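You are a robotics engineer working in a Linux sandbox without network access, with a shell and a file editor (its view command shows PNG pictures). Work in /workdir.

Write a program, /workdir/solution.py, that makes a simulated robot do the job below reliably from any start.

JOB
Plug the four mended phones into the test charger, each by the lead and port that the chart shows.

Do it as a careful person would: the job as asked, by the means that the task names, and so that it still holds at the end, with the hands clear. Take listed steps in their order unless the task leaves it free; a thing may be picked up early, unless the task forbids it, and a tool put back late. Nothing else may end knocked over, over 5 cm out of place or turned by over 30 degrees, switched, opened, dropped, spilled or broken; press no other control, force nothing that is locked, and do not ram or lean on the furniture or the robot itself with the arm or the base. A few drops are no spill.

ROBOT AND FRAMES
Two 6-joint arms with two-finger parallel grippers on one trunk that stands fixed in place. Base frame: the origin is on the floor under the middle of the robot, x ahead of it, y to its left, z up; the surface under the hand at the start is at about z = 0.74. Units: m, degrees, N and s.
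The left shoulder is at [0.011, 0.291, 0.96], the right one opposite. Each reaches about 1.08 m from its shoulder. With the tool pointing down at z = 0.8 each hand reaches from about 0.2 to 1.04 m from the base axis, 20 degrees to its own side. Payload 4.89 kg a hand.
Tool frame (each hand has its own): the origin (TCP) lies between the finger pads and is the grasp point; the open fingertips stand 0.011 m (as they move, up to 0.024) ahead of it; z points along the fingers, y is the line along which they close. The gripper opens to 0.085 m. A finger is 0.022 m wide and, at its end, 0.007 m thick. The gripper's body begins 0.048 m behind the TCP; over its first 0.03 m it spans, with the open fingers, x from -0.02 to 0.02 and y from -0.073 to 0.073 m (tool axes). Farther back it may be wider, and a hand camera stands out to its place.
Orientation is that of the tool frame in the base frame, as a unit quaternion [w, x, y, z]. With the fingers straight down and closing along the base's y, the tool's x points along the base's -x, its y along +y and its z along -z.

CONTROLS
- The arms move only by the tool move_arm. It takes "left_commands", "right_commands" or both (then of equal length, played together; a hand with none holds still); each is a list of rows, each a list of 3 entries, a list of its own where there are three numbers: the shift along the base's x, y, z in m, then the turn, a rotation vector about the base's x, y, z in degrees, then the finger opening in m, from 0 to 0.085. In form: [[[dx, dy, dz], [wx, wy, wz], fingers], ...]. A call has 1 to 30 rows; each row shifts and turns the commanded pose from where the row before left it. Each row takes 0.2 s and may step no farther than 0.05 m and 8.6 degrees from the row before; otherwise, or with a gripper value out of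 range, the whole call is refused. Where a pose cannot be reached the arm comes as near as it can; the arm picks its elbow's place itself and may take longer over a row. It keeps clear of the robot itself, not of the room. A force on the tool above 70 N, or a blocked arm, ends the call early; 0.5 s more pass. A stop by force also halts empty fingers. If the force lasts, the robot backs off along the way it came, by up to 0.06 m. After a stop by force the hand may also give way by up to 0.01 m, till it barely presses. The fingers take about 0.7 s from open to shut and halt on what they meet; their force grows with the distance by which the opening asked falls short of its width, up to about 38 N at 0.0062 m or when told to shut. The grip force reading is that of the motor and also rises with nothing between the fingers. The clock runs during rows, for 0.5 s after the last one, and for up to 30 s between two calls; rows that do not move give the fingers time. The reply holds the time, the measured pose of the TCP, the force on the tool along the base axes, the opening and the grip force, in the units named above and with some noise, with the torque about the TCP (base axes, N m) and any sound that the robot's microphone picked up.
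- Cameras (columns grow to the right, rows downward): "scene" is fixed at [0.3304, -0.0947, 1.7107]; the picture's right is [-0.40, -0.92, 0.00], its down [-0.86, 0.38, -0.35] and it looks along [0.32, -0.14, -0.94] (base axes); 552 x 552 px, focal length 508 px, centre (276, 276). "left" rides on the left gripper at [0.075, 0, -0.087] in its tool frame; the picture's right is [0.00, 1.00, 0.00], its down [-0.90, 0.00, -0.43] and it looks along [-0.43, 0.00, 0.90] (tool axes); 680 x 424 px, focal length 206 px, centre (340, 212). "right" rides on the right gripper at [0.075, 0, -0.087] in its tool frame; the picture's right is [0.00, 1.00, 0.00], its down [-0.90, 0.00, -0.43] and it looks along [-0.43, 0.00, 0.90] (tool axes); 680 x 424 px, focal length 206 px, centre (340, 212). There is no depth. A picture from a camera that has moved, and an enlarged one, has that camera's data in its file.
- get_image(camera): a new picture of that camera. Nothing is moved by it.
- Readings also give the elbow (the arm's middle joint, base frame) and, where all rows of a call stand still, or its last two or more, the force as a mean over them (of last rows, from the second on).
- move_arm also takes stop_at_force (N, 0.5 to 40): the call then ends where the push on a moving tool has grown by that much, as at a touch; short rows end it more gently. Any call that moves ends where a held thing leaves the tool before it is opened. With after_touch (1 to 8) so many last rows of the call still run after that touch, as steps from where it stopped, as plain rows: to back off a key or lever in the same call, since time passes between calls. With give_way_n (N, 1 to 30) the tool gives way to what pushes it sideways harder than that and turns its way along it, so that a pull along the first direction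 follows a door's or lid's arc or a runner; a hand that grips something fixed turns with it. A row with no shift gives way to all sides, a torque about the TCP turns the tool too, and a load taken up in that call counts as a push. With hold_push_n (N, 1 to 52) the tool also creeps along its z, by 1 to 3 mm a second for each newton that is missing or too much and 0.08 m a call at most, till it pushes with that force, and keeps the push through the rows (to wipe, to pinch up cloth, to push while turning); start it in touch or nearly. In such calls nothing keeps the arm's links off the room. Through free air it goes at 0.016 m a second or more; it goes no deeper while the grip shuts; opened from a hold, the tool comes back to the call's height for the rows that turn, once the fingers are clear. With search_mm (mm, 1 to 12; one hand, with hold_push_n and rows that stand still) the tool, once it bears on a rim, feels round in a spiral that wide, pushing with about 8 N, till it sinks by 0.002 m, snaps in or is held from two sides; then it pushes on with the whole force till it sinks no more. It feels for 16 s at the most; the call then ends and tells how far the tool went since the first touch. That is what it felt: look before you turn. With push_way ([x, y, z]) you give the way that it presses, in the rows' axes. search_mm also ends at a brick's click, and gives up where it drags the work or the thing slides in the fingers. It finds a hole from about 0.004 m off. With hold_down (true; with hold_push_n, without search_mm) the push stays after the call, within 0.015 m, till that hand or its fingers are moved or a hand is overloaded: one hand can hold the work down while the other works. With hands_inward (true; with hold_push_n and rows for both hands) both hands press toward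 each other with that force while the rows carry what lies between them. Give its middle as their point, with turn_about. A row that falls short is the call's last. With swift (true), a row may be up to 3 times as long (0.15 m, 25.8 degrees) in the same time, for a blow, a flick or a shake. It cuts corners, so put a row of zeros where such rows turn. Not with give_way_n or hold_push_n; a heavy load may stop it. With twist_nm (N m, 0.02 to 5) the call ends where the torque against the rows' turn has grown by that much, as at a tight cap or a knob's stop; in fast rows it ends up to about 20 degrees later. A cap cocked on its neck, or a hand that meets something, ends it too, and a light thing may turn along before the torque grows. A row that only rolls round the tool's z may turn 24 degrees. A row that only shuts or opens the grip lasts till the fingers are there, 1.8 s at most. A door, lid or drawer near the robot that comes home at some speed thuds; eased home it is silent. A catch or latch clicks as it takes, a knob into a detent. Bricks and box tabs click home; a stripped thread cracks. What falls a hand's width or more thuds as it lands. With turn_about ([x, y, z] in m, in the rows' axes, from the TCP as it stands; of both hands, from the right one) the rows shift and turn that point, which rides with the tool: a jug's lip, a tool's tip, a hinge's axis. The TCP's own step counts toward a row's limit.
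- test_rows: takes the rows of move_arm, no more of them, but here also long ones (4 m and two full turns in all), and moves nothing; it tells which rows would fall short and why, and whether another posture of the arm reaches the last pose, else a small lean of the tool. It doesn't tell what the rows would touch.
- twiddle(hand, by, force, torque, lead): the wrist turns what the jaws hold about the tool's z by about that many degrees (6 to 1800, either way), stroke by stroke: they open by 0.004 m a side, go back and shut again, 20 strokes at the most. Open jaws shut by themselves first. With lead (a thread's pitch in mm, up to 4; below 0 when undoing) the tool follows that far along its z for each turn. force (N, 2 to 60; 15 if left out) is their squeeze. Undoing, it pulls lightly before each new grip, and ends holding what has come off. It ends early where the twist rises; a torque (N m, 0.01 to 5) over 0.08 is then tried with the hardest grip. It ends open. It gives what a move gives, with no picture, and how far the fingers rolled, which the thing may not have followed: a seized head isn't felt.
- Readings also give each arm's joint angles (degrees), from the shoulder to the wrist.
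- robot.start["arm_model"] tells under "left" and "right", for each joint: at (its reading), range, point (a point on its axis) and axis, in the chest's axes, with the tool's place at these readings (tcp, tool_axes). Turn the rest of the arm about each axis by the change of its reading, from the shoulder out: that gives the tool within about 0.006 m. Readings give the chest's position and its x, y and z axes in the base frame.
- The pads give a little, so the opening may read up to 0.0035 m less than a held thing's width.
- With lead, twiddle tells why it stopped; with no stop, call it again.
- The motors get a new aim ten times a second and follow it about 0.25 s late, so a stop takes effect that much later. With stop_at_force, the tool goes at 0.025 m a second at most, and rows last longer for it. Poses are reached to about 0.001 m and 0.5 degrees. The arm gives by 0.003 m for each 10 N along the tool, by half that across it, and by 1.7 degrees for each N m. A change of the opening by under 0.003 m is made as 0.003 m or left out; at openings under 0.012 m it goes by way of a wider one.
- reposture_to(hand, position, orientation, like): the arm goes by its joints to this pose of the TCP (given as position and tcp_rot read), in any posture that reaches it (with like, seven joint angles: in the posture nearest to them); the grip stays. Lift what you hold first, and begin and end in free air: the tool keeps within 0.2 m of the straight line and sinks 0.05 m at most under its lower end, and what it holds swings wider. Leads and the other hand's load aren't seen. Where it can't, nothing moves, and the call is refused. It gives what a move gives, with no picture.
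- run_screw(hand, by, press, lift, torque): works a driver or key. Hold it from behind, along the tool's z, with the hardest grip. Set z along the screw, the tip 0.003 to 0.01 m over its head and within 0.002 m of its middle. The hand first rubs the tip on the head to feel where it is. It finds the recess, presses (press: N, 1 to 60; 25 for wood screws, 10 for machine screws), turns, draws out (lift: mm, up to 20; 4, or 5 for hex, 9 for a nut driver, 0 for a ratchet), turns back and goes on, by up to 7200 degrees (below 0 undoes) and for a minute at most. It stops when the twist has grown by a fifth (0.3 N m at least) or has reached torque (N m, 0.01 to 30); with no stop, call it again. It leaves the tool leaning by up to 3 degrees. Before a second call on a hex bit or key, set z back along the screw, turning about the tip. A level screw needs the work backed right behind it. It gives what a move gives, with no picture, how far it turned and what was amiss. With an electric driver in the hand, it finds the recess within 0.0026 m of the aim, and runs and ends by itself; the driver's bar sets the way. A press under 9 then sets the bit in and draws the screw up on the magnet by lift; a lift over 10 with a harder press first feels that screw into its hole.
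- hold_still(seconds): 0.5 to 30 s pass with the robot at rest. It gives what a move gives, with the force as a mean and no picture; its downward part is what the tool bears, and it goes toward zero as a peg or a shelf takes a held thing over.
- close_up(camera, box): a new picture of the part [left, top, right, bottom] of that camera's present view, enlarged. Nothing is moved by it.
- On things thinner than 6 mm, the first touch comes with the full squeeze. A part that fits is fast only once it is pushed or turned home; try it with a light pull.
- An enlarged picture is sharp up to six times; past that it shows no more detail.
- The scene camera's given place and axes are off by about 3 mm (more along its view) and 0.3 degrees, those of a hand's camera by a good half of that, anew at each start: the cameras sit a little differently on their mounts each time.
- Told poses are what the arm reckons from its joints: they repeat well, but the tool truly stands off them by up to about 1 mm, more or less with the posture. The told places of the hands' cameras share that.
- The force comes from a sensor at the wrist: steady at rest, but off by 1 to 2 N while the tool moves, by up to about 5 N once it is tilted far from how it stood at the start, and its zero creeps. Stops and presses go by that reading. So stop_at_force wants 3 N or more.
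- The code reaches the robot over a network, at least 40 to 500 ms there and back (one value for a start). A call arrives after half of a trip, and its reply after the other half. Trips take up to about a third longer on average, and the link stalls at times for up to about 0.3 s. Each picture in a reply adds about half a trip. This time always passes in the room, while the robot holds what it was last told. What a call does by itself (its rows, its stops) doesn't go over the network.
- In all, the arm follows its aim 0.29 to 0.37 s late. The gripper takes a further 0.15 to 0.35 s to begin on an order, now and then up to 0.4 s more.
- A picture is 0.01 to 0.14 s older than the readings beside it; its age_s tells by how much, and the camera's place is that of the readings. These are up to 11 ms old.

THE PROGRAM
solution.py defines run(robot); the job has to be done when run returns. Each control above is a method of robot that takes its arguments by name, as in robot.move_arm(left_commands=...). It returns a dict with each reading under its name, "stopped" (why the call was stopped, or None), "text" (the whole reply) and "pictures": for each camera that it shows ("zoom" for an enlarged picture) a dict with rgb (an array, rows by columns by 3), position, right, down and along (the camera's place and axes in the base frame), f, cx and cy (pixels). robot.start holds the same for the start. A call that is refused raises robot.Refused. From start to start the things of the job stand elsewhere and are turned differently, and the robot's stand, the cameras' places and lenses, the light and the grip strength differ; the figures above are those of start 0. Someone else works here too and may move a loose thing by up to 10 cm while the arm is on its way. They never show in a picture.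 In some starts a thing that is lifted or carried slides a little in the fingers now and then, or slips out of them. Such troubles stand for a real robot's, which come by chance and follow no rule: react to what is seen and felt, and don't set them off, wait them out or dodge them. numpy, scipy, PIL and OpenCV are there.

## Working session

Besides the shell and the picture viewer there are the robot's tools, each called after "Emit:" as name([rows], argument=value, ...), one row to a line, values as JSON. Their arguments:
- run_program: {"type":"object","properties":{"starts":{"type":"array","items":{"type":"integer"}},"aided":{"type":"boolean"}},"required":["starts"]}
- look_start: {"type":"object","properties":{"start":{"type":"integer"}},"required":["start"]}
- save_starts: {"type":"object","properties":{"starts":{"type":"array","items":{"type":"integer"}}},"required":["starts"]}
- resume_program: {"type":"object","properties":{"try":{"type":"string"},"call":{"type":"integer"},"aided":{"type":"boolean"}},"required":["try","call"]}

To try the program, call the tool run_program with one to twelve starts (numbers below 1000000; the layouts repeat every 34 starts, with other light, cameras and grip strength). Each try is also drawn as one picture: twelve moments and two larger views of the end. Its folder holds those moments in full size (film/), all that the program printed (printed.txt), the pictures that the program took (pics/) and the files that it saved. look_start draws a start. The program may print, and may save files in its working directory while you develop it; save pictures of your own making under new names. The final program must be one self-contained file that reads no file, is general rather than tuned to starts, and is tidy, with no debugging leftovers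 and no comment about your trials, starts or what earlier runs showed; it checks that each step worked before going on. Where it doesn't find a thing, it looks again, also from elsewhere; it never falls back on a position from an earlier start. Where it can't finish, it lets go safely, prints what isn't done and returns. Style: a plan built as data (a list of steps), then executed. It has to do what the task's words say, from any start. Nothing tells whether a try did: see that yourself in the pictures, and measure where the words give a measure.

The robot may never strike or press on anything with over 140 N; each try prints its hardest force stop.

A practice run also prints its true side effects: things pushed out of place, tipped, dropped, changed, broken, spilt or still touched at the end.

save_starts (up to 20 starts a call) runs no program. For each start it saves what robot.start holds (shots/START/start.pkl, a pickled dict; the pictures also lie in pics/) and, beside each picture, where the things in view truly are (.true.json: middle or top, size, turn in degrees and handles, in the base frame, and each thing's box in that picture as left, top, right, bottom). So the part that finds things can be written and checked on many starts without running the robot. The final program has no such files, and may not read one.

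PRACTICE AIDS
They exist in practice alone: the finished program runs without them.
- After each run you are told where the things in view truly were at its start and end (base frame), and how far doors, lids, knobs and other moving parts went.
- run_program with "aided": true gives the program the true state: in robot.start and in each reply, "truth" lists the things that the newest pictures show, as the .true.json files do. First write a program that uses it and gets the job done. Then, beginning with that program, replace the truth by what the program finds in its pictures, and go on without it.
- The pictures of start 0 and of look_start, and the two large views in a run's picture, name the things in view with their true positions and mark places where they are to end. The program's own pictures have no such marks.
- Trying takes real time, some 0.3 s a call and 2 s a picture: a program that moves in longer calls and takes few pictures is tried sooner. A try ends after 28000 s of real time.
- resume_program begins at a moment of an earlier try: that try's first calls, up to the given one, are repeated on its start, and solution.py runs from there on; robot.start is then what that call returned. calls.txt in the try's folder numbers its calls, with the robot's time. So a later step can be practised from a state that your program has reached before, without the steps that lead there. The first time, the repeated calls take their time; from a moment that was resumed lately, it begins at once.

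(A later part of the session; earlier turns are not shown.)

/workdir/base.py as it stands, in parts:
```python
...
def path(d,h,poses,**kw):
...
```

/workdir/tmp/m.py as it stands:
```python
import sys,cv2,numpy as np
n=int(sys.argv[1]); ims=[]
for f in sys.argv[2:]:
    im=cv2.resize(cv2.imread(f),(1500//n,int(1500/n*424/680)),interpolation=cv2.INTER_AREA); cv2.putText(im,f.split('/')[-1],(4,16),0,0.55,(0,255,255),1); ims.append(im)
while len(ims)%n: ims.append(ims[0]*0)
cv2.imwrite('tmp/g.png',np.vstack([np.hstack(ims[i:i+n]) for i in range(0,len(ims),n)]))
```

View /workdir/runs/030_start41/film.png

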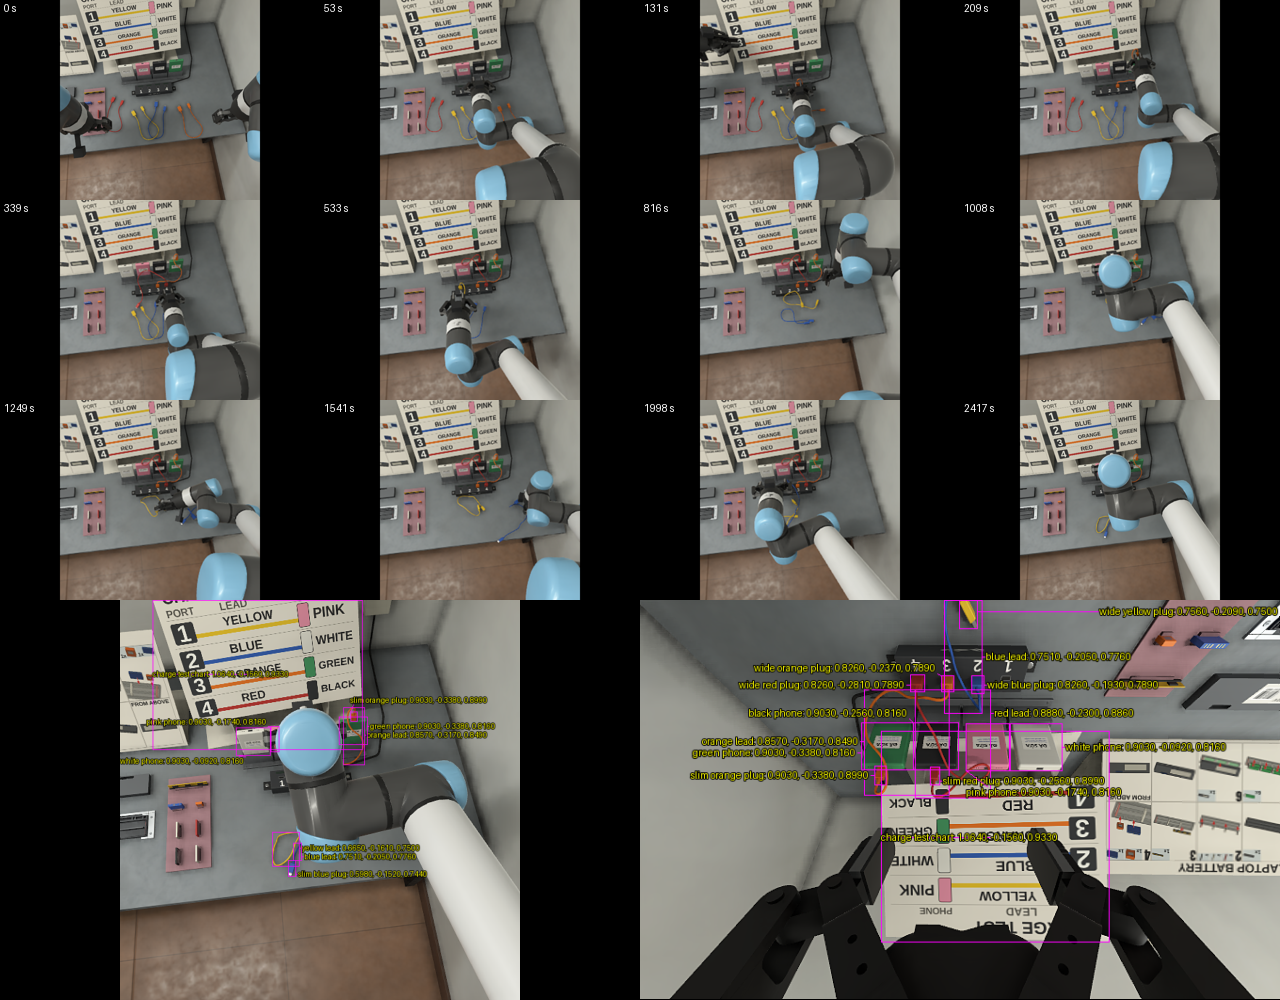

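```bash
cd /workdir && sed -n 250,290p runs/030_start41/calls.txt | cut -c1-160; ls runs/030_start41/pics | grep png | sed -n 95,135p | tr '\n' ' '; grep -v "kept\|sight\|spot 0.[4-9]\|spot 1\|review\|covered" runs/030_start41/log.txt | cut -c1-150 | tail -120
```

```text
250 533.0 s move_arm
251 534.8 s move_arm
252 534.9 s close_up
253 536.6 s move_arm
254 536.7 s close_up
255 539.5 s move_arm
256 539.5 s close_up
257 542.3 s move_arm
258 542.4 s close_up
259 545.1 s move_arm
260 545.2 s close_up
261 547.8 s move_arm
262 547.9 s close_up
263 551.1 s move_arm
264 552.8 s move_arm
265 554.3 s move_arm
266 557.6 s move_arm
267 559.5 s move_arm
268 562.0 s move_arm
269 567.5 s move_arm
270 569.5 s move_arm
271 571.2 s move_arm
272 572.8 s move_arm
273 574.5 s move_arm
274 576.4 s move_arm
275 582.5 s move_arm
276 582.6 s close_up
277 584.3 s move_arm
278 584.4 s close_up
279 586.5 s move_arm
280 586.5 s close_up
281 588.5 s move_arm
282 588.5 s close_up
283 591.0 s move_arm
284 591.0 s close_up
285 593.5 s move_arm
286 593.5 s close_up
287 596.1 s move_arm
288 596.1 s close_up
289 598.3 s move_arm
290 598.3 s close_up
1162_zoom.png 1164_zoom.png 1166_zoom.png 1168_zoom.png 116_zoom.png 1170_zoom.png 1172_zoom.png 1174_zoom.png 1176_zoom.png 1178_zoom.png 1180_zoom.png 1182_zoom.png 1184_zoom.png 1187_zoom.png 1189_zoom.png 118_zoom.png 1191_zoom.png 1193_zoom.png 1195_zoom.png 1197_zoom.png 1199_zoom.png 1201_zoom.png 1203_zoom.png 1205_zoom.png 1207_zoom.png 1210_zoom.png 1212_zoom.png 1214_zoom.png 1216_zoom.png 1218_zoom.png 121_zoom.png 1220_zoom.png 1222_zoom.png 1224_zoom.png 1226_zoom.png 1228_zoom.png 1230_zoom.png 1233_zoom.png 1235_zoom.png 1238_zoom.png 1240_zoom.png   lay_out 0.058 6.2
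  early [0.0005 0.0003 0.0035]
  TROUBLE the fingers came down on something
STEP the yellow lead into port 1 10 (1616.5, 191, 882)
  spot 0.39 0.37 wide p[ 0.7213 -0.2464  0.7432] head 53 pitch 0 roll 1
  grasp []
  spot 0.34 0.25 wide p[ 0.7173 -0.2511  0.7425] head -141 pitch -0 roll -0
  spot 0.2 0.37 wide p[ 0.7203 -0.23    0.7485] head -175 pitch 4 roll 88
  lay_out 0.034 3.9
  closed 0.0029 [-0.  -0.1 -0.4]
  lay_pose [-0.134 -0.02  -0.036] 0 0
STEP the yellow lead into port 1 11 (1677.9, 202, 917)
  spot 0.31 0.22 wide p[ 0.6977 -0.2303  0.7456] head -89 pitch 5 roll 4
  spot 0.12 0.26 wide p[ 0.7218 -0.2185  0.7491] head 50 pitch -7 roll -90
  spot 0.31 0.21 wide p[ 0.6977 -0.2301  0.7459] head -89 pitch 5 roll 5
  spot 0.11 0.27 wide p[ 0.7217 -0.2183  0.7493] head 51 pitch -8 roll -90
  grasp []
  lay_out 0.0 4.8
  closed 0.0092 [0.1 0.3 0.5]
  lay_pose [-0.07  -0.    -0.036] 0 -52
STEP the yellow lead into port 1 12 (1736.8, 212, 951)
  spot 0.3 0.18 wide p[ 0.6819 -0.2088  0.7477] head -101 pitch -0 roll 63
  spot 0.09 0.28 wide p[ 0.7595 -0.2223  0.7489] head 28 pitch -5 roll -90
  spot 0.09 0.29 wide p[ 0.7595 -0.2223  0.7489] head 28 pitch -5 roll -90
  grasp []
  lay_out 0.0 0.2
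  closed 0.0092 [-0.2  0.2  0.5]
  lay_pose [-0.07  -0.    -0.036] 0 -52
STEP the yellow lead into port 1 13 (1786.3, 218, 979)
  spot 0.37 0.17 wide p[ 0.682  -0.2038  0.745 ] head 63 pitch -1 roll 8
  spot 0.1 0.3 wide p[ 0.7599 -0.2239  0.7487] head 22 pitch -4 roll -88
  spot 0.1 0.31 wide p[ 0.76   -0.224   0.7486] head 22 pitch -5 roll -89
  grasp []
  lay_out 0.0 0.1
  closed 0.0092 [0.1 0.5 0.3]
  lay_pose [-0.07  -0.    -0.036] 0 52
STEP the blue lead into port 2 10 (1835.9, 225, 1007)
  spot 0.15 0.41 wide p[ 0.7291 -0.4265  0.7487] head -58 pitch -18 roll 8
  spot 0.22 0.09 wide p[ 0.5518 -0.3184  0.7463] head 119 pitch 0 roll -86
  spot 0.15 0.39 wide p[ 0.7292 -0.4267  0.7486] head -58 pitch -19 roll 6
  grasp (np.float64(0.4), 0.029)
  hover 0.11 wide p[ 0.7296 -0.4269  0.7487] head -58 pitch -21 roll 4
  closed 0.0173 [ 0.   0.5 -0.5]
  tilt [ 0.2  0.2 -0. ]
  inspect [0.1  0.19] [ 0.5 -0.4 -0.3] [ 0.2 -0.  -0. ] wide p[ 0.8263 -0.1937  0.8227] head -111 pitch -90 roll 87
  push 20 [10.  -0.4  0.5] snap 0.0173
STEP the blue lead into the white phone 0 (1943.0, 231, 1053)
  spot 0.07 1.0 slim p[ 0.5973 -0.1531  0.7436] head 158 pitch 0 roll -1
  grasp None
  spot 0.11 1.0 slim p[ 0.5973 -0.153   0.7439] head -21 pitch 2 roll 1
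  TROUBLE the lead cannot be taken as it lies
STEP the blue lead into the white phone 1 (1975.5, 235, 1076)
  spot 0.07 1.0 slim p[ 0.5971 -0.1529  0.7437] head 158 pitch 0 roll 2
  grasp None
  spot 0.07 1.0 slim p[ 0.5976 -0.1525  0.7437] head 158 pitch 0 roll 1
  TROUBLE the lead cannot be taken as it lies
STEP the blue lead into the white phone 2 (2007.1, 239, 1099)
  spot 0.07 1.0 slim p[ 0.5974 -0.1526  0.7448] head 159 pitch -0 roll -2
  spot 0.08 1.0 slim p[ 0.597  -0.1529  0.7443] head 159 pitch -1 roll -7
  grasp None
  spot 0.07 1.0 slim p[ 0.5974 -0.1524  0.7443] head 159 pitch 0 roll -1
  TROUBLE the lead cannot be taken as it lies
STEP the blue lead into the white phone 3 (2044.7, 245, 1128)
  spot 0.08 1.0 slim p[ 0.5973 -0.1531  0.7439] head 158 pitch 0 roll 1
  grasp None
  spot 0.1 1.0 slim p[ 0.5976 -0.1527  0.7439] head -21 pitch 2 roll 2
  TROUBLE the lead cannot be taken as it lies
STEP the blue lead into the white phone 4 (2077.5, 249, 1151)
  spot 0.07 1.0 slim p[ 0.597  -0.153   0.7435] head 158 pitch 0 roll 1
  grasp None
  spot 0.08 1.0 slim p[ 0.5976 -0.1527  0.7438] head 158 pitch 0 roll 0
  TROUBLE the lead cannot be taken as it lies
STEP the blue lead into the white phone 5 (2109.2, 253, 1174)
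  spot 0.07 1.0 slim p[ 0.5973 -0.1525  0.7444] head 159 pitch 0 roll -2
  spot 0.07 1.0 slim p[ 0.5969 -0.1529  0.7441] head 159 pitch -0 roll -4
  grasp None
  spot 0.07 1.0 slim p[ 0.5973 -0.1527  0.7445] head 159 pitch 0 roll -2
  TROUBLE the lead cannot be taken as it lies
STEP the blue lead into the white phone 6 (2146.9, 259, 1203)
  spot 0.07 1.0 slim p[ 0.597  -0.153   0.7439] head 158 pitch 0 roll 0
  grasp None
  spot 0.1 1.0 slim p[ 0.5973 -0.1526  0.744 ] head -21 pitch 2 roll 3
  TROUBLE the lead cannot be taken as it lies
STEP the blue lead into the white phone 7 (2179.2, 263, 1226)
  spot 0.07 1.0 slim p[ 0.597  -0.1529  0.7436] head 158 pitch 0 roll 2
  grasp None
  spot 0.08 1.0 slim p[ 0.5977 -0.1527  0.7438] head 158 pitch 1 roll -0
  TROUBLE the lead cannot be taken as it lies
STEP the blue lead into the white phone 8 (2211.0, 266, 1249)
  spot 0.08 1.0 slim p[ 0.5973 -0.1527  0.7446] head 159 pitch 0 roll -3
  spot 0.08 1.0 slim p[ 0.597  -0.1527  0.7439] head 159 pitch 0 roll -2
  grasp None
  spot 0.08 1.0 slim p[ 0.5974 -0.1524  0.7444] head 159 pitch 0 roll -1
  TROUBLE the lead cannot be taken as it lies
STEP the blue lead into the white phone 9 (2248.6, 272, 1278)
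  spot 0.07 1.0 slim p[ 0.5972 -0.153   0.7438] head 158 pitch 1 roll 1
  grasp None
  spot 0.1 1.0 slim p[ 0.5975 -0.1526  0.7438] head -21 pitch 2 roll 1
  TROUBLE the lead cannot be taken as it lies
STEP the blue lead into the white phone 10 (2281.4, 277, 1301)
  spot 0.07 1.0 slim p[ 0.5967 -0.1529  0.7437] head 158 pitch 0 roll 2
  grasp None
  spot 0.09 1.0 slim p[ 0.5977 -0.1526  0.7437] head 158 pitch 0 roll -1
  TROUBLE the lead cannot be taken as it lies
STEP the blue lead into the white phone 11 (2314.2, 282, 1324)
  spot 0.07 1.0 slim p[ 0.5971 -0.1526  0.7443] head 159 pitch 0 roll -3
  spot 0.08 1.0 slim p[ 0.597  -0.1528  0.7439] head 159 pitch -0 roll -2
  grasp None
  spot 0.06 1.0 slim p[ 0.5975 -0.1527  0.7447] head 159 pitch 0 roll -2
  TROUBLE the lead cannot be taken as it lies
STEP the blue lead into the white phone 12 (2355.2, 289, 1353)
  spot 0.07 1.0 slim p[ 0.5971 -0.153   0.7438] head 158 pitch 1 roll 1
  grasp None
  spot 0.1 1.0 slim p[ 0.5976 -0.1525  0.7439] head -20 pitch 1 roll 2
  TROUBLE the lead cannot be taken as it lies
STEP the blue lead into the white phone 13 (2388.3, 294, 1376)
  spot 0.07 1.0 slim p[ 0.597  -0.153   0.7438] head 158 pitch 0 roll 1
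  grasp None
  spot 0.08 1.0 slim p[ 0.5974 -0.1527  0.7438] head 158 pitch 0 roll 1
  TROUBLE the lead cannot be taken as it lies
```

```bash
cd /workdir && python3 - <<'EOF'
import glob,os,re
fs=sorted(glob.glob('runs/030_start41/pics/*.png'),key=lambda f:int(os.path.basename(f).split('_')[0]))
print([os.path.basename(f)[:-9] for f in fs if 240<int(os.path.basename(f).split('_')[0])<345])
print([os.path.basename(f)[:-9] for f in fs if 1225<int(os.path.basename(f).split('_')[0])<1290])
EOF
ls runs/030_start41/*.pkl | tail -30 | tr '\n' ' '; cat tmp/v1.py
```

```text
['248', '250', '252', '254', '256', '258', '261', '263', '265', '268', '280', '281', '294', '296', '298', '300', '302', '304', '319', '321', '323', '325', '327', '330', '332', '334']
['1226', '1228', '1230', '1233', '1235', '1238', '1240', '1242', '1244', '1246', '1248', '1250', '1252', '1254', '1256', '1258', '1260', '1263', '1265', '1267', '1269', '1271', '1273', '1275', '1277', '1279', '1281', '1283', '1286', '1288']
runs/030_start41/k103_survey.pkl runs/030_start41/k105_survey.pkl runs/030_start41/k106_survey.pkl runs/030_start41/k107_survey.pkl runs/030_start41/k109_survey.pkl runs/030_start41/k110_survey.pkl runs/030_start41/k112_survey.pkl runs/030_start41/k113_survey.pkl runs/030_start41/k115_survey.pkl runs/030_start41/k116_survey.pkl runs/030_start41/k117_survey.pkl runs/030_start41/k119_survey.pkl runs/030_start41/k120_survey.pkl runs/030_start41/k122_survey.pkl runs/030_start41/k123_survey.pkl runs/030_start41/k125_survey.pkl runs/030_start41/k126_survey.pkl runs/030_start41/k127_survey.pkl runs/030_start41/k129_survey.pkl runs/030_start41/k130_survey.pkl runs/030_start41/k132_survey.pkl runs/030_start41/k133_survey.pkl runs/030_start41/k135_survey.pkl runs/030_start41/k136_survey.pkl runs/030_start41/k137_survey.pkl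 runs/030_start41/k139_survey.pkl runs/030_start41/k140_survey.pkl runs/030_start41/k142_survey.pkl runs/030_start41/k143_survey.pkl runs/030_start41/k145_survey.pkl exec(open('/workdir/dev.py').read())
ims=[]
for f in sys.argv[1:]:
    lead,shape,views,focus=K(f)
    print(f,lead,shape,focus)
    row=[cv2.resize(np.clip(v.rgb,0,255).astype(np.uint8)[:,:,::-1],(480,300),interpolation=cv2.INTER_AREA) for v in views]
    ims.append(np.hstack(row))
cv2.imwrite('tmp/g.png',np.vstack(ims))
```

```bash
cd /workdir && P=runs/030_start41/pics; python3 tmp/m.py 3 $P/248_zoom.png $P/250_zoom.png $P/258_zoom.png $P/263_zoom.png $P/265_zoom.png $P/268_zoom.png $P/294_zoom.png $P/298_zoom.png $P/302_zoom.png $P/1230_zoom.png $P/1233_zoom.png $P/1242_zoom.png; ls $P | grep png | sort -n | awk -F_ '$1>200 && $1<250' | tr '\n' ' '
```

```text
202_zoom.png 204_zoom.png 206_zoom.png 208_zoom.png 211_zoom.png 213_zoom.png 215_zoom.png 217_zoom.png 219_zoom.png 222_zoom.png 234_zoom.png 235_zoom.png 248_zoom.png 
```

View /workdir/tmp/g.png

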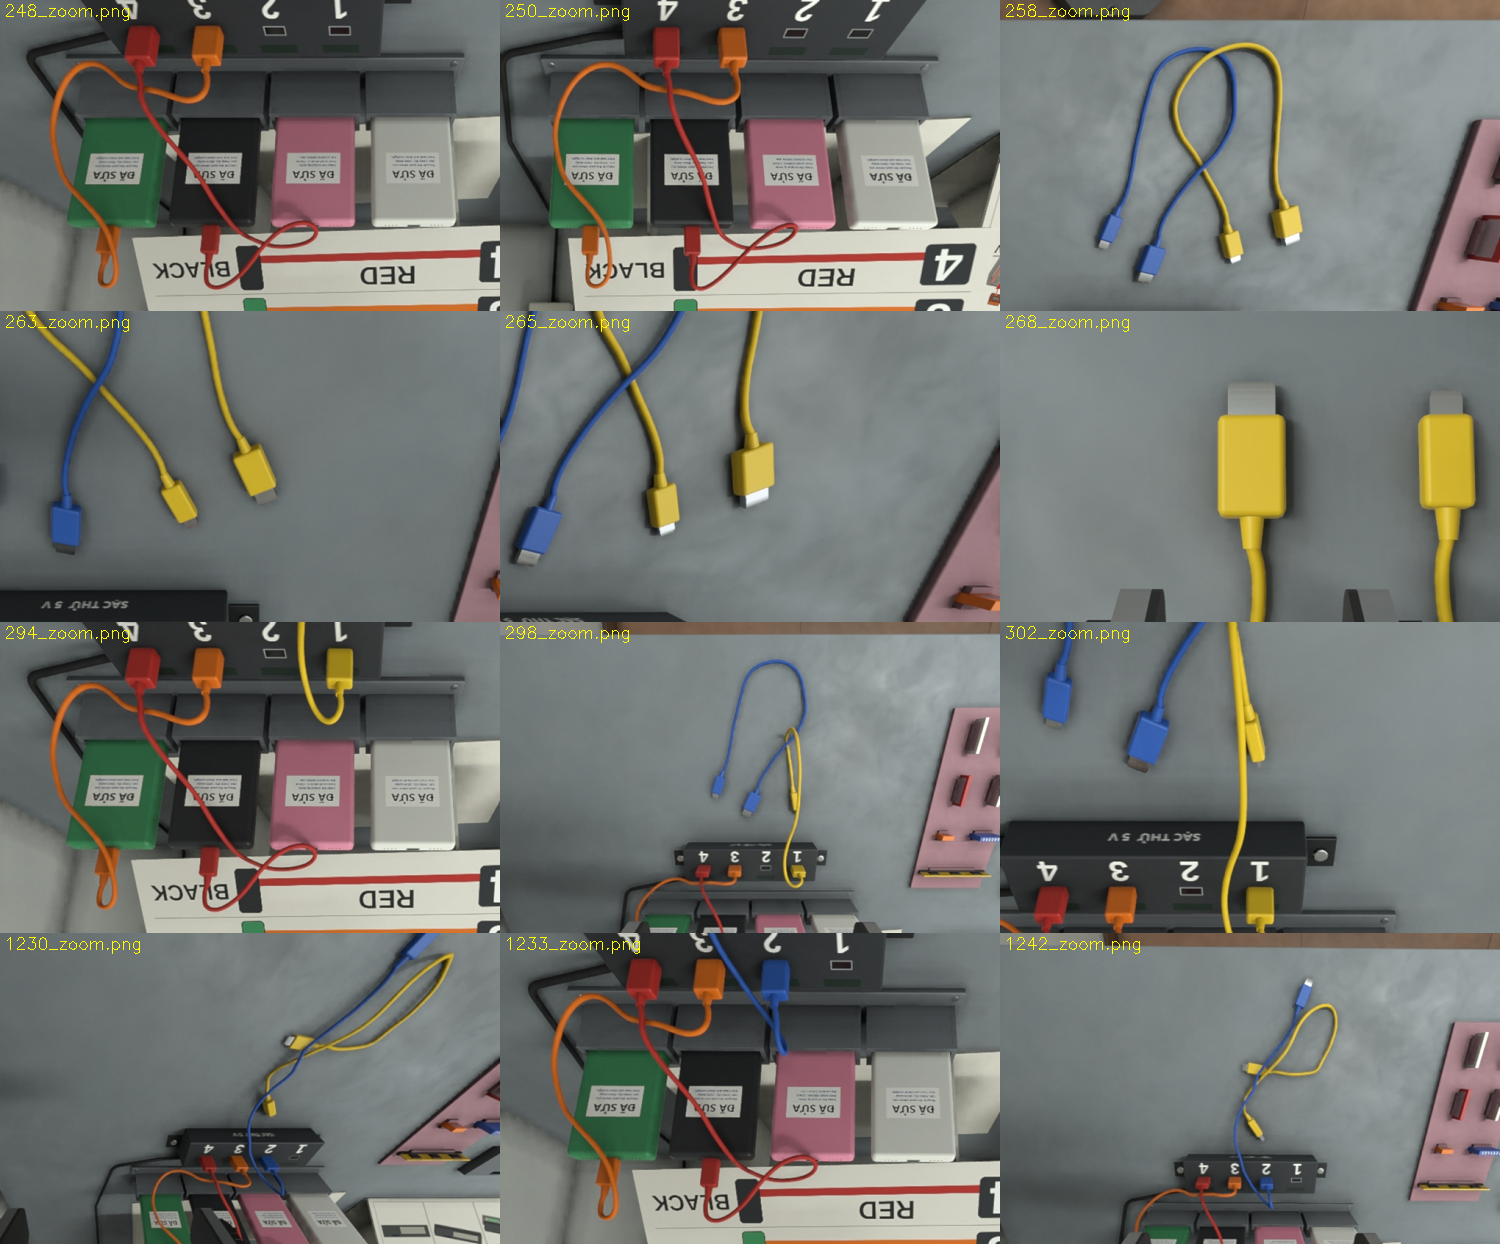

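```bash
cd /workdir && grep -v "kept\|sight\|spot 0.[3-9]\|spot 1\|^review\|covered\|tilt\|hover" runs/030_start42/log.txt | cut -c1-130 | tail -n +7
```

```text
STEP the blue lead into port 2 0 (74.7, 5, 49)
  spot 0.08 0.33 wide p[ 0.7486 -0.2015  0.7438] head -17 pitch -3 roll 1
  spot 0.29 0.1 wide p[ 0.7346 -0.2494  0.745 ] head -17 pitch 0 roll 88
  grasp (np.float64(0.0), 0.029)
  closed 0.0167 [ 0.  -0.1  0.5]
  inspect [0.05 0.1 ] [ 1.  -0.2 -1.4] [-0.2 -0.  -0. ] wide p[ 0.8232 -0.1423  0.8216] head -58 pitch -90 roll -49
  push 20 [ 9.9 -0.4 -0.4] snap 0.0173
STEP the blue lead into the white phone 0 (180.7, 12, 86)
  spot 0.11 1.0 slim p[ 0.681  -0.194   0.7531] head -95 pitch -42 roll -29
  grasp (np.float64(0.1), 0.025)
  closed 0.008 [-1.2  1.1  0.8]
  TROUBLE the fingers did not get the plug by its sides
  arm thud None
STEP the blue lead into the white phone 1 (229.8, 15, 112)
  spot 0.12 1.0 slim p[ 0.7523 -0.1701  0.7465] head -118 pitch -4 roll 16
  spot 0.11 1.0 slim p[ 0.7523 -0.1703  0.7458] head -118 pitch -5 roll 20
  grasp []
  lay_out 0.0 1.3
  closed 0.0148 [-0.3  0.2  0.3]
  lay_pose [-0.156 -0.087 -0.036] -85 0
STEP the blue lead into the white phone 2 (297.7, 17, 146)
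  spot 0.09 1.0 slim p[ 0.6737 -0.2476  0.743 ] head -120 pitch 1 roll 0
  spot 0.09 1.0 slim p[ 0.6738 -0.2476  0.7434] head -120 pitch 0 roll 0
  grasp (np.float64(0.0), 0.025)
  closed 0.0131 [0.3 0.3 0.5]
  inspect [0.09 0.22] [ 0.7  0.1 -0.7] [ 0.3 -0.  -0. ] slim p[ 0.9027 -0.0413  0.9283] head 87 pitch -89 roll 81
  push 20 [ 7.2  0.2 -0.5] snap 0.0127
STEP the yellow lead into port 1 0 (393.2, 21, 189)
  spot 0.08 0.38 wide p[ 0.7384 -0.0922  0.7432] head 30 pitch 0 roll -0
  spot 0.26 0.16 wide p[ 0.7644 -0.1379  0.7443] head 26 pitch -0 roll 90
  grasp (np.float64(0.9), 0.029)
  closed 0.0167 [-0.2 -0.2  0.5]
  inspect [0.03 0.1 ] [ 0.9 -0.1 -1.8] [ 0.1 -0.1 -0. ] wide p[ 0.8246 -0.0979  0.8222] head -33 pitch -90 roll -19
  push 20 [10.1 -0.3 -0.6] snap 0.0173
STEP the yellow lead into the pink phone 0 (496.6, 26, 226)
  spot 0.21 1.0 slim p[ 0.792  -0.1471  0.7462] head 91 pitch -1 roll -80
  spot 0.2 1.0 slim p[ 0.7919 -0.1476  0.7461] head 92 pitch -1 roll -80
  grasp []
  spot 0.24 1.0 slim p[ 0.7918 -0.1474  0.7469] head 91 pitch -2 roll -79
  lay_out 0.146 14.9
  closed 0.0021 [0.4 0.6 0.5]
  lay_pose [-0.091  0.09   0.031] 125 0
STEP the yellow lead into the pink phone 1 (585.5, 35, 266)
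  spot 0.15 1.0 slim p[ 0.7399 -0.1098  0.746 ] head 124 pitch -0 roll -87
  spot 0.14 1.0 slim p[ 0.7394 -0.1101  0.7461] head 124 pitch 0 roll -88
  grasp []
  lay_out 0.0 0.3
  closed 0.008 [ 0.1 -0.5  0.3]
  lay_pose [-0.184  0.017 -0.036] -145 -52
STEP the yellow lead into the pink phone 2 (655.5, 40, 300)
  spot 0.14 1.0 slim p[ 0.6674 -0.1199  0.746 ] head 152 pitch -1 roll -9
  spot 0.12 1.0 slim p[ 0.667  -0.1199  0.7468] head 152 pitch -1 roll -7
  grasp (np.float64(0.0), 0.025)
  closed 0.0152 [ 0.5 -1.2 -0.5]
  TROUBLE the fingers did not get the plug by its sides
STEP the yellow lead into the pink phone 3 (708.6, 43, 332)
  spot 0.13 1.0 slim p[ 0.6672 -0.1206  0.7458] head 152 pitch -1 roll -31
  spot 0.11 1.0 slim p[ 0.6669 -0.1208  0.7463] head 151 pitch -1 roll -31
  grasp []
  lay_out 0.0 0.2
  closed 0.0152 [ 0.2 -0.2  0.3]
  lay_pose [-0.184  0.115 -0.036] 125 0
STEP the yellow lead into the pink phone 4 (775.9, 46, 366)
  spot 0.11 1.0 slim p[ 0.6645 -0.0582  0.7465] head 133 pitch 0 roll -19
  spot 0.11 1.0 slim p[ 0.6644 -0.0583  0.7467] head 133 pitch -1 roll -19
  grasp (np.float64(1.9), 0.025)
  closed 0.0152 [ 0.5 -0.5 -0.2]
  TROUBLE the fingers did not get the plug by its sides
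STEP the orange lead into port 3 0 (833.9, 49, 399)
  spot 0.08 0.33 wide p[ 0.7538 -0.3627  0.7433] head -15 pitch -0 roll 2
  spot 0.29 0.09 wide p[ 0.7392 -0.4088  0.7463] head 148 pitch 18 roll -2
  grasp (np.float64(0.8), 0.029)
  closed 0.0173 [-0.4 -0.3  0.5]
  inspect [0.06 0.11] [ 1.3 -0.2 -1.8] [-0.1 -0.  -0. ] wide p[ 0.8235 -0.187   0.8213] head -49 pitch -90 roll -38
  push 20 [ 9.8 -0.3 -0.7] snap 0.0167
STEP the orange lead into the green phone 0 (944.6, 54, 440)
  spot 0.09 1.0 slim p[ 0.6679 -0.1749  0.7447] head -149 pitch -7 roll 1
  grasp (np.float64(0.0), 0.025)
  closed 0.0127 [-0.   0.8 -0.8]
  inspect [0.05 0.47] [ 0.7 -0.2 -1.1] [ 0. -0. -0.] slim p[ 0.9011 -0.2875  0.9282] head 151 pitch -90 roll -37
  push 20 [ 7.3 -0.2 -0.2] snap 0.0127
STEP the red lead into port 4 0 (1033.4, 56, 480)
  spot 0.08 0.35 wide p[0.8042 0.0329 0.7435] head 2 pitch -0 roll -3
  spot 0.28 0.11 wide p[ 0.8056 -0.0176  0.7448] head 0 pitch 0 roll -34
  grasp (np.float64(0.4), 0.029)
  closed 0.0173 [-0.4 -0.4  0.2]
  inspect [0.05 0.12] [ 1.6 -0.4 -1.5] [-0.2  0.  -0. ] wide p[ 0.8238 -0.2311  0.8214] head -85 pitch -90 roll -76
  push 20 [10.1 -0.4 -0.8] snap 0.0173
STEP the red lead into the black phone 0 (1145.8, 61, 520)
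  arm pop None
  grasp []
  TROUBLE its plug is not to be seen
STEP the red lead into port 4 1 (1182.9, 63, 543)
  grasp []
  TROUBLE its plug is not to be seen
STEP the red lead into port 4 2 (1218.8, 66, 566)
  grasp []
  TROUBLE its plug is not to be seen
STEP the red lead into port 4 3 (1252.1, 68, 589)
  grasp []
  TROUBLE the lead cannot be taken as it lies
STEP the red lead into port 4 4 (1288.1, 70, 612)
  grasp []
  TROUBLE its plug is not to be seen
STEP the yellow lead into the pink phone 5 (1323.5, 72, 635)
  spot 0.16 1.0 slim p[ 0.6862 -0.1071  0.7468] head 135 pitch 0 roll -38
  spot 0.15 1.0 slim p[ 0.6858 -0.1071  0.7467] head 135 pitch -1 roll -34
  grasp []
  lay_out 0.0 0.3
  early [-0.0001  0.0004  0.006 ]
  TROUBLE the fingers came down on something
STEP the yellow lead into the pink phone 6 (1373.3, 76, 664)
  spot 0.14 1.0 slim p[ 0.6857 -0.1069  0.7467] head 135 pitch 0 roll -53
  grasp []
  spot 0.16 1.0 slim p[ 0.7079 -0.1107  0.7462] head 136 pitch 1 roll 90
  lay_out 0.0 0.2
  arm thud None
  early [ 0.0001 -0.001   0.0129]
  TROUBLE the fingers came down on something
STEP the yellow lead into the pink phone 7 (1436.4, 81, 699)
  spot 0.1 1.0 slim p[ 0.7074 -0.1102  0.7462] head 137 pitch 0 roll -89
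  spot 0.1 1.0 slim p[ 0.7073 -0.1101  0.746 ] head 136 pitch -0 roll 86
  grasp []
  spot 0.1 1.0 slim p[ 0.7074 -0.1101  0.7465] head 136 pitch -0 roll 87
  TROUBLE the lead cannot be taken as it lies
STEP the yellow lead into the pink phone 8 (1487.5, 87, 728)
  spot 0.13 1.0 slim p[ 0.7074 -0.1104  0.7466] head 135 pitch -1 roll -90
  spot 0.12 1.0 slim p[ 0.7073 -0.1106  0.7463] head 135 pitch -0 roll -90
  grasp []
  spot 0.11 1.0 slim p[ 0.7073 -0.1101  0.7464] head 135 pitch -1 roll -89
  TROUBLE the lead cannot be taken as it lies
STEP the yellow lead into the pink phone 9 (1534.0, 94, 757)
  spot 0.12 1.0 slim p[ 0.7074 -0.1102  0.7464] head 136 pitch 1 roll 89
  spot 0.11 1.0 slim p[ 0.7074 -0.1104  0.7466] head 136 pitch 0 roll 90
  grasp []
  spot 0.09 1.0 slim p[ 0.7076 -0.1102  0.7462] head 136 pitch 1 roll 90
  TROUBLE the lead cannot be taken as it lies
STEP the red lead into port 4 5 (1586.0, 100, 786)
  spot 0.08 0.35 wide p[ 0.6807 -0.1856  0.7437] head 131 pitch 1 roll -1
  spot 0.11 0.1 wide p[ 0.7146 -0.1293  0.7488] head 162 pitch 1 roll -80
  spot 0.08 0.35 wide p[ 0.6806 -0.1857  0.7439] head 131 pitch -0 roll 2
  spot 0.11 0.09 wide p[ 0.7143 -0.1297  0.7492] head 162 pitch 1 roll -80
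  grasp None
  spot 0.08 0.35 wide p[ 0.6808 -0.1855  0.7439] head 131 pitch 1 roll -2
  spot 0.1 0.09 wide p[ 0.7146 -0.1292  0.7492] head 162 pitch 1 roll -80
  lay_out 0.0 0.3
  closed 0.0173 [ 0.2 -0.1  0.3]
  lay_pose [-0.07  -0.02  -0.036] 0 0
STEP the red lead into port 4 6 (1672.2, 110, 828)
  spot 0.09 0.35 wide p[ 0.7269 -0.1981  0.7434] head -75 pitch 0 roll -1
  spot 0.17 0.09 wide p[ 0.6986 -0.1187  0.7462] head 173 pitch -1 roll -29
  grasp None
  lay_out 0.0 1.8
  closed 0.0167 [-0.1 -0.   0.3]
  lay_pose [-0.07  -0.04  -0.036] 0 0
STEP the red lead into port 4 7 (1728.5, 114, 856)
  spot 0.09 0.41 wide p[ 0.7431 -0.2148  0.7434] head -43 pitch -0 roll -2
  spot 0.28 0.08 wide p[ 0.6718 -0.121   0.7431] head 175 pitch 0 roll -2
  spot 0.08 0.34 wide p[ 0.7431 -0.2149  0.7436] head -43 pitch -0 roll -3
  spot 0.18 0.09 wide p[ 0.6713 -0.1206  0.7449] head 173 pitch 0 roll -90
  grasp (np.float64(0.3), 0.029)
  closed 0.0173 [-0.3  0.7  0.6]
  inspect [0.12 0.19] [ 1.3 -0.4 -1.4] [-0.4 -0.  -0. ] wide p[ 0.8241 -0.2305  0.8219] head -59 pitch -89 roll -54
  push 20 [10.1 -0.5 -0.5] snap 0.0167
STEP the red lead into the black phone 1 (1847.5, 122, 903)
  spot 0.08 1.0 slim p[ 0.6677 -0.1238  0.7437] head 126 pitch 1 roll 2
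  grasp (np.float64(0.0), 0.025)
  closed 0.0131 [ 1.1 -0.4  0.5]
  inspect [0.14 0.43] [ 0.1 -0.4  0.1] [-0.1 -0.   0. ] slim p[ 0.9032 -0.2056  0.9292] head -91 pitch -90 roll -72
  push 20 [ 7.  -0.2 -0.2] snap 0.0127
  review the red lead into the black phone 0.24 [-0.3  0.6 -2.1]
STEP the yellow lead into the pink phone 10 (1937.9, 125, 944)
  spot 0.14 1.0 slim p[ 0.7035 -0.1023  0.7464] head 138 pitch 0 roll -89
  spot 0.13 1.0 slim p[ 0.7036 -0.1022  0.7461] head 137 pitch 0 roll 88
  grasp []
  lay_out 0.0 0.2
  closed 0.008 [ 0.2  0.  -0.4]
  lay_pose [-0.184  0.115 -0.036] -145 -52
STEP the yellow lead into the pink phone 11 (2006.4, 130, 978)
  spot 0.14 1.0 slim p[ 0.7049 -0.0359  0.7466] head 109 pitch 2 roll -37
  spot 0.12 1.0 slim p[ 0.7046 -0.0363  0.7473] head 109 pitch -0 roll -35
  grasp (np.float64(6.4), 0.019)
  closed 0.0141 [-0.6 -0.5 -0.4]
  TROUBLE the fingers did not get the plug by its sides
STEP the yellow lead into the pink phone 12 (2063.8, 134, 1011)
  spot 0.14 1.0 slim p[ 0.704  -0.0365  0.7469] head 109 pitch 1 roll -35
  spot 0.14 1.0 slim p[ 0.7038 -0.0368  0.7471] head 109 pitch 0 roll -35
  grasp []
  lay_out 0.0 0.4
  closed 0.0148 [ 0.  -0.   0.4]
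  lay_pose [-0.184  0.115 -0.036] 125 0
STEP the yellow lead into the pink phone 13 (2129.3, 138, 1045)
  spot 0.13 1.0 slim p[ 0.6586 -0.0539  0.7452] head 135 pitch -0 roll -9
  spot 0.12 1.0 slim p[ 0.6586 -0.0542  0.7452] head 135 pitch -0 roll -11
  grasp (np.float64(1.1), 0.025)
  closed 0.0137 [ 0.1 -0.6 -0.8]
  inspect [0.08 0.35] [0.3 0.1 0.1] [ 0. -0.  0.] slim p[ 0.9033 -0.1238  0.9287] head -138 pitch -90 roll 50
  push 20 [ 2.7 -0.5 -0.5] None 0.0137
  push 34 [ 5.2 -0.4 -0.5] snap 0.0131
```

View /workdir/runs/030_start42/film.png

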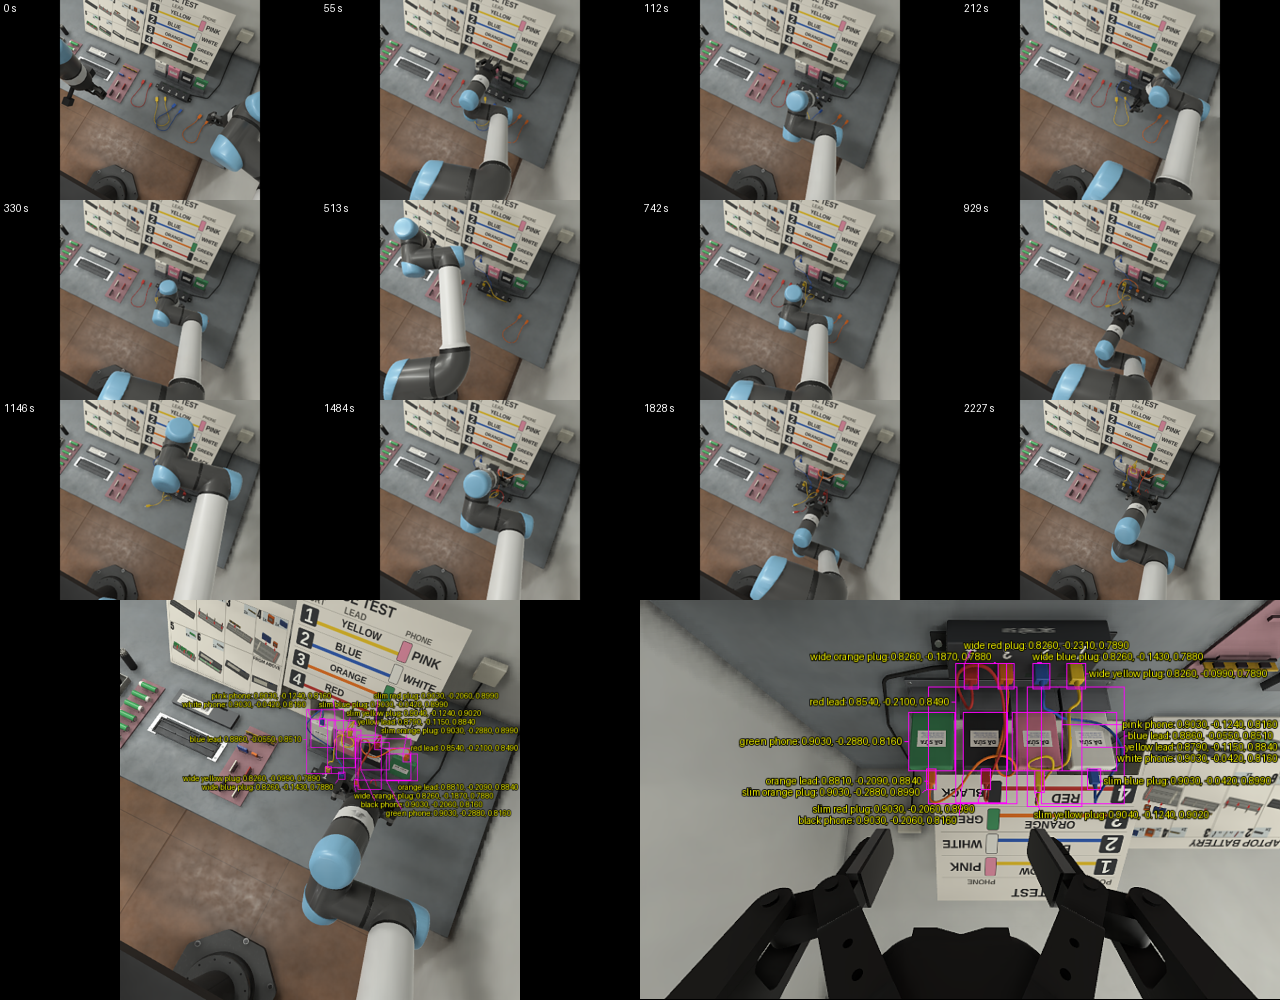

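```bash
cd /workdir && tail -12 runs/030_start42/log.txt | cut -c1-150; P=runs/030_start42/pics; ls $P | grep png | sort -n | awk -F_ '($1>545 && $1<680) || $1>1120' | tr '\n' ' '; grep -n -B3 -A8 "arm pop" runs/030_start42/log.txt | cut -c1-120
```

```text
  spot 0.51 1.0 slim p[ 0.8147 -0.1093  0.8239] head -147 pitch -51 roll -24
  kept 113 survey
  spot 0.12 1.0 slim p[ 0.6586 -0.0542  0.7452] head 135 pitch -0 roll -11
  grasp (np.float64(1.1), 0.025)
  hover 0.11 slim p[ 0.6585 -0.0542  0.7453] head 135 pitch -1 roll -13
  closed 0.0137 [ 0.1 -0.6 -0.8]
  kept 116 inspect
  tilt [-0.1 -1.9  0. ]
  inspect [0.08 0.35] [0.3 0.1 0.1] [ 0. -0.  0.] slim p[ 0.9033 -0.1238  0.9287] head -138 pitch -90 roll 50
  push 20 [ 2.7 -0.5 -0.5] None 0.0137
  push 34 [ 5.2 -0.4 -0.5] snap 0.0131
review []
555_zoom.png 556_zoom.png 568_zoom.png 570_zoom.png 572_zoom.png 574_zoom.png 577_zoom.png 579_zoom.png 581_zoom.png 583_zoom.png 585_zoom.png 587_zoom.png 589_zoom.png 592_zoom.png 594_zoom.png 596_zoom.png 598_zoom.png 600_zoom.png 602_zoom.png 604_zoom.png 606_zoom.png 608_zoom.png 610_zoom.png 612_zoom.png 616_zoom.png 618_zoom.png 620_zoom.png 622_zoom.png 624_zoom.png 626_zoom.png 628_zoom.png 630_zoom.png 632_zoom.png 634_zoom.png 636_zoom.png 639_zoom.png 641_zoom.png 643_zoom.png 645_zoom.png 647_zoom.png 649_zoom.png 651_zoom.png 653_zoom.png 655_zoom.png 657_zoom.png 660_zoom.png 663_zoom.png 665_zoom.png 667_zoom.png 669_zoom.png 671_zoom.png 673_zoom.png 675_zoom.png 677_zoom.png 679_zoom.png 1122_zoom.png 1124_zoom.png 1126_zoom.png 1129_zoom.png 1139_zoom.png 1140_zoom.png 1153_zoom.png 1155_zoom.png 228-  covered yellow 0
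229-  covered red 0
230-STEP the red lead into the black phone 0 (1145.8, 61, 520)
231:  arm pop None
232-  kept 56 survey
233-  grasp []
234-  kept 57 survey
235-  TROUBLE its plug is not to be seen
236-review ['the yellow lead into the pink phone', 'the red lead into port 4', 'the red lead into the black phone']
237-review ['the yellow lead into the pink phone', 'the red lead into port 4', 'the red lead into the black phone']
238-  covered yellow 1
239-  covered red 0
```

```bash
cd /workdir && P=runs/030_start42/pics; python3 tmp/m.py 3 $P/555_zoom.png $P/568_zoom.png $P/570_zoom.png $P/572_zoom.png $P/574_zoom.png $P/577_zoom.png $P/579_zoom.png $P/581_zoom.png $P/589_zoom.png $P/1139_zoom.png $P/1153_zoom.png $P/1155_zoom.png
```

```text
(no output)
```

View /workdir/tmp/g.png

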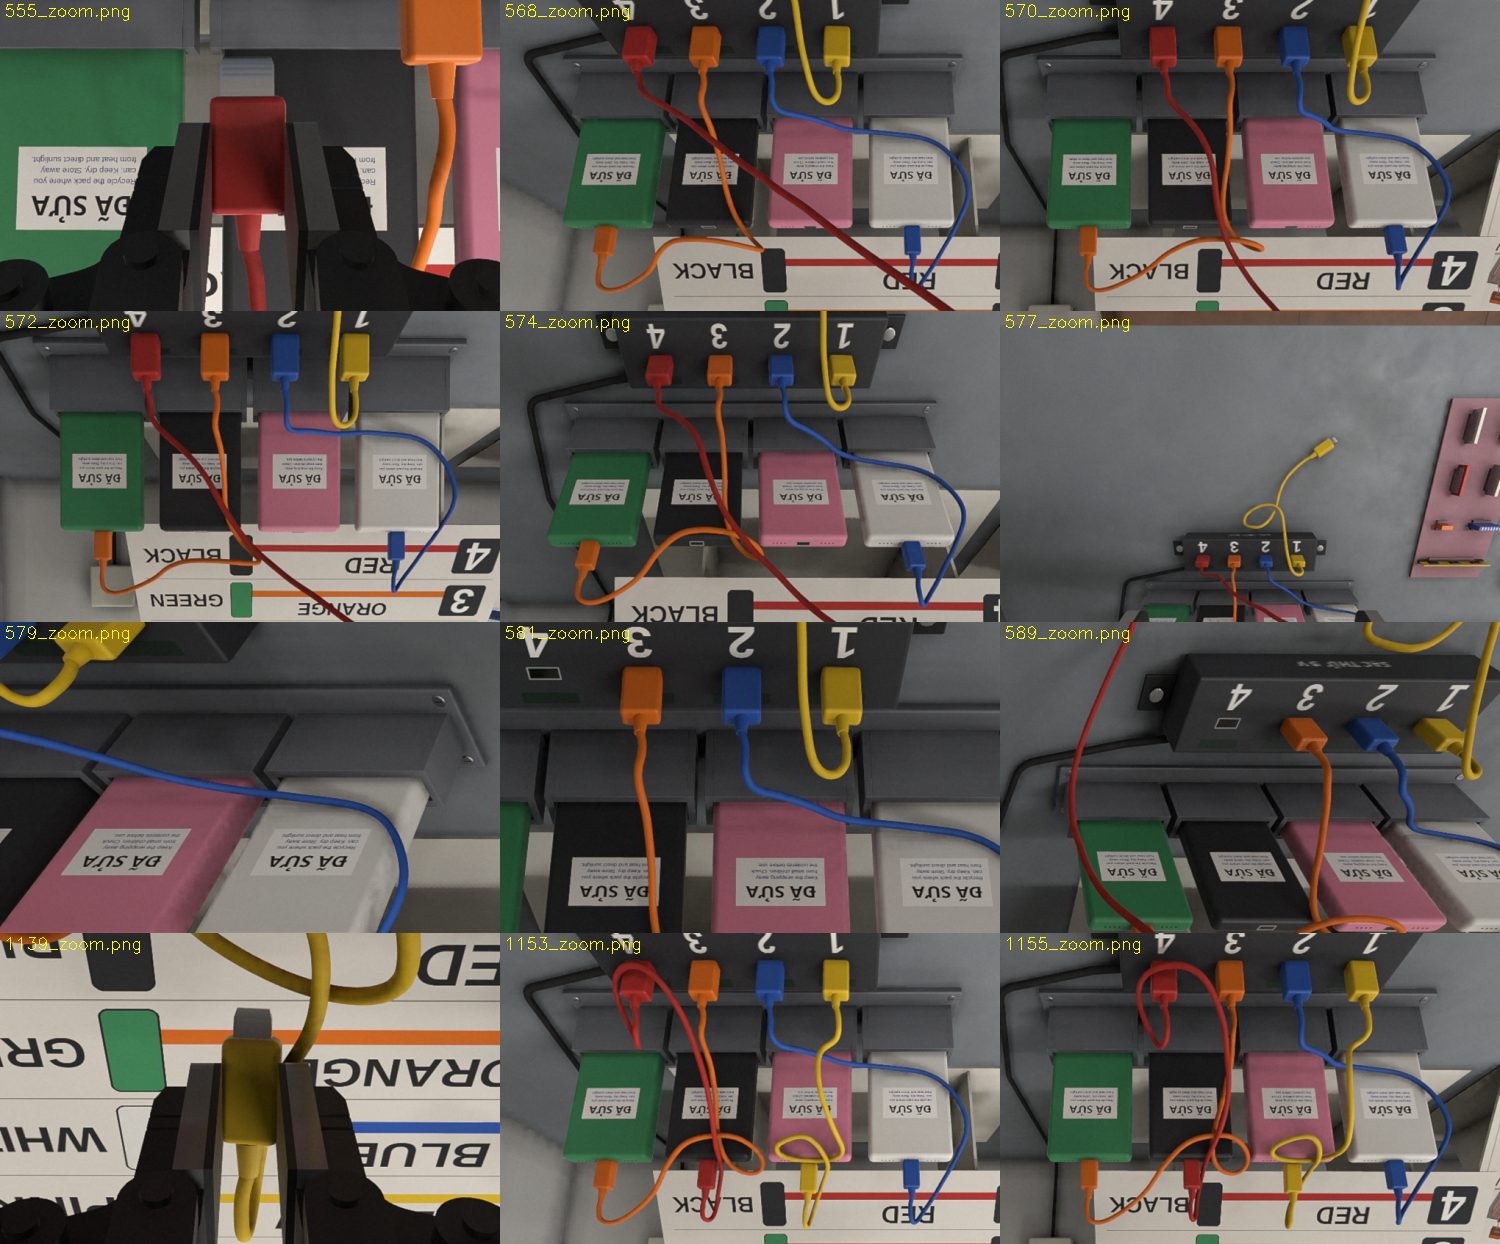

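```bash
cd /workdir && python3 - <<'EOF'
import cv2,numpy as np
P='runs/030_start42/pics/'
rows=[]
for n in ('1153','1155'):
    im=cv2.imread(P+n+'_zoom.png'); print(im.shape)
    rows.append(cv2.resize(im[260:410,230:620],None,fx=3.6,fy=3.6,interpolation=cv2.INTER_CUBIC))
cv2.imwrite('tmp/g.png',np.vstack(rows))
EOF
cat dev.py | head -40; cat runs/030_start42/printed.txt | tail -3
```

```text
(424, 680, 3)
(424, 680, 3)
import glob,pickle,sys,time,os,json
sys.path.insert(0,"/workdir")
src=''.join(open(f).read() for f in sorted(glob.glob('/workdir/src/*.py')))
open('/workdir/tmp/all_src.py','w').write(src)
exec(compile(src,'/workdir/tmp/all_src.py','exec'))
np.set_printoptions(precision=4, suppress=True, linewidth=170)
def LV(run,n,cal=None): return View(pickle.load(open(f'/workdir/runs/{run}/{n}.pkl','rb'))[0],cal or Calibration())
def paint(v):
    im=np.clip(v.rgb,0,255).astype(np.uint8)[:,:,::-1]//2
    for c,col in zip(LEAD_COLOURS,((0,255,255),(255,128,0),(0,140,255),(0,0,255))): im[v.masks[c]]=col
    return np.ascontiguousarray(im)
exec(open('/workdir/dbg.py').read())
def note(*a): print(*a)
def _fat(o):
    if isinstance(o,dict) and o.get('view'):
        v=View.__new__(View); v.rgb=o['rgb'].astype(np.float32); v.camera=v.told=Pose(*o['cam']); v.f=o['f']; v.strictness=1.0; v.centre=o['centre']; v.blinds=[Box(Pose(p,R),s) for p,R,s in o['blinds']]; return v
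    if isinstance(o,dict) and o.get('pose'): return Pose(o['p'],o['R'])
    if isinstance(o,list): return [_fat(x) for x in o]
    return o
def K(f):
    o,t=pickle.load(open(f,'rb')); _D['truth']=t; return _fat(o)
SH={'wide':WIDE,'slim':SLIM}
the lead cannot be taken as it lies
the lead cannot be taken as it lies
the fingers did not get the plug by its sides
```

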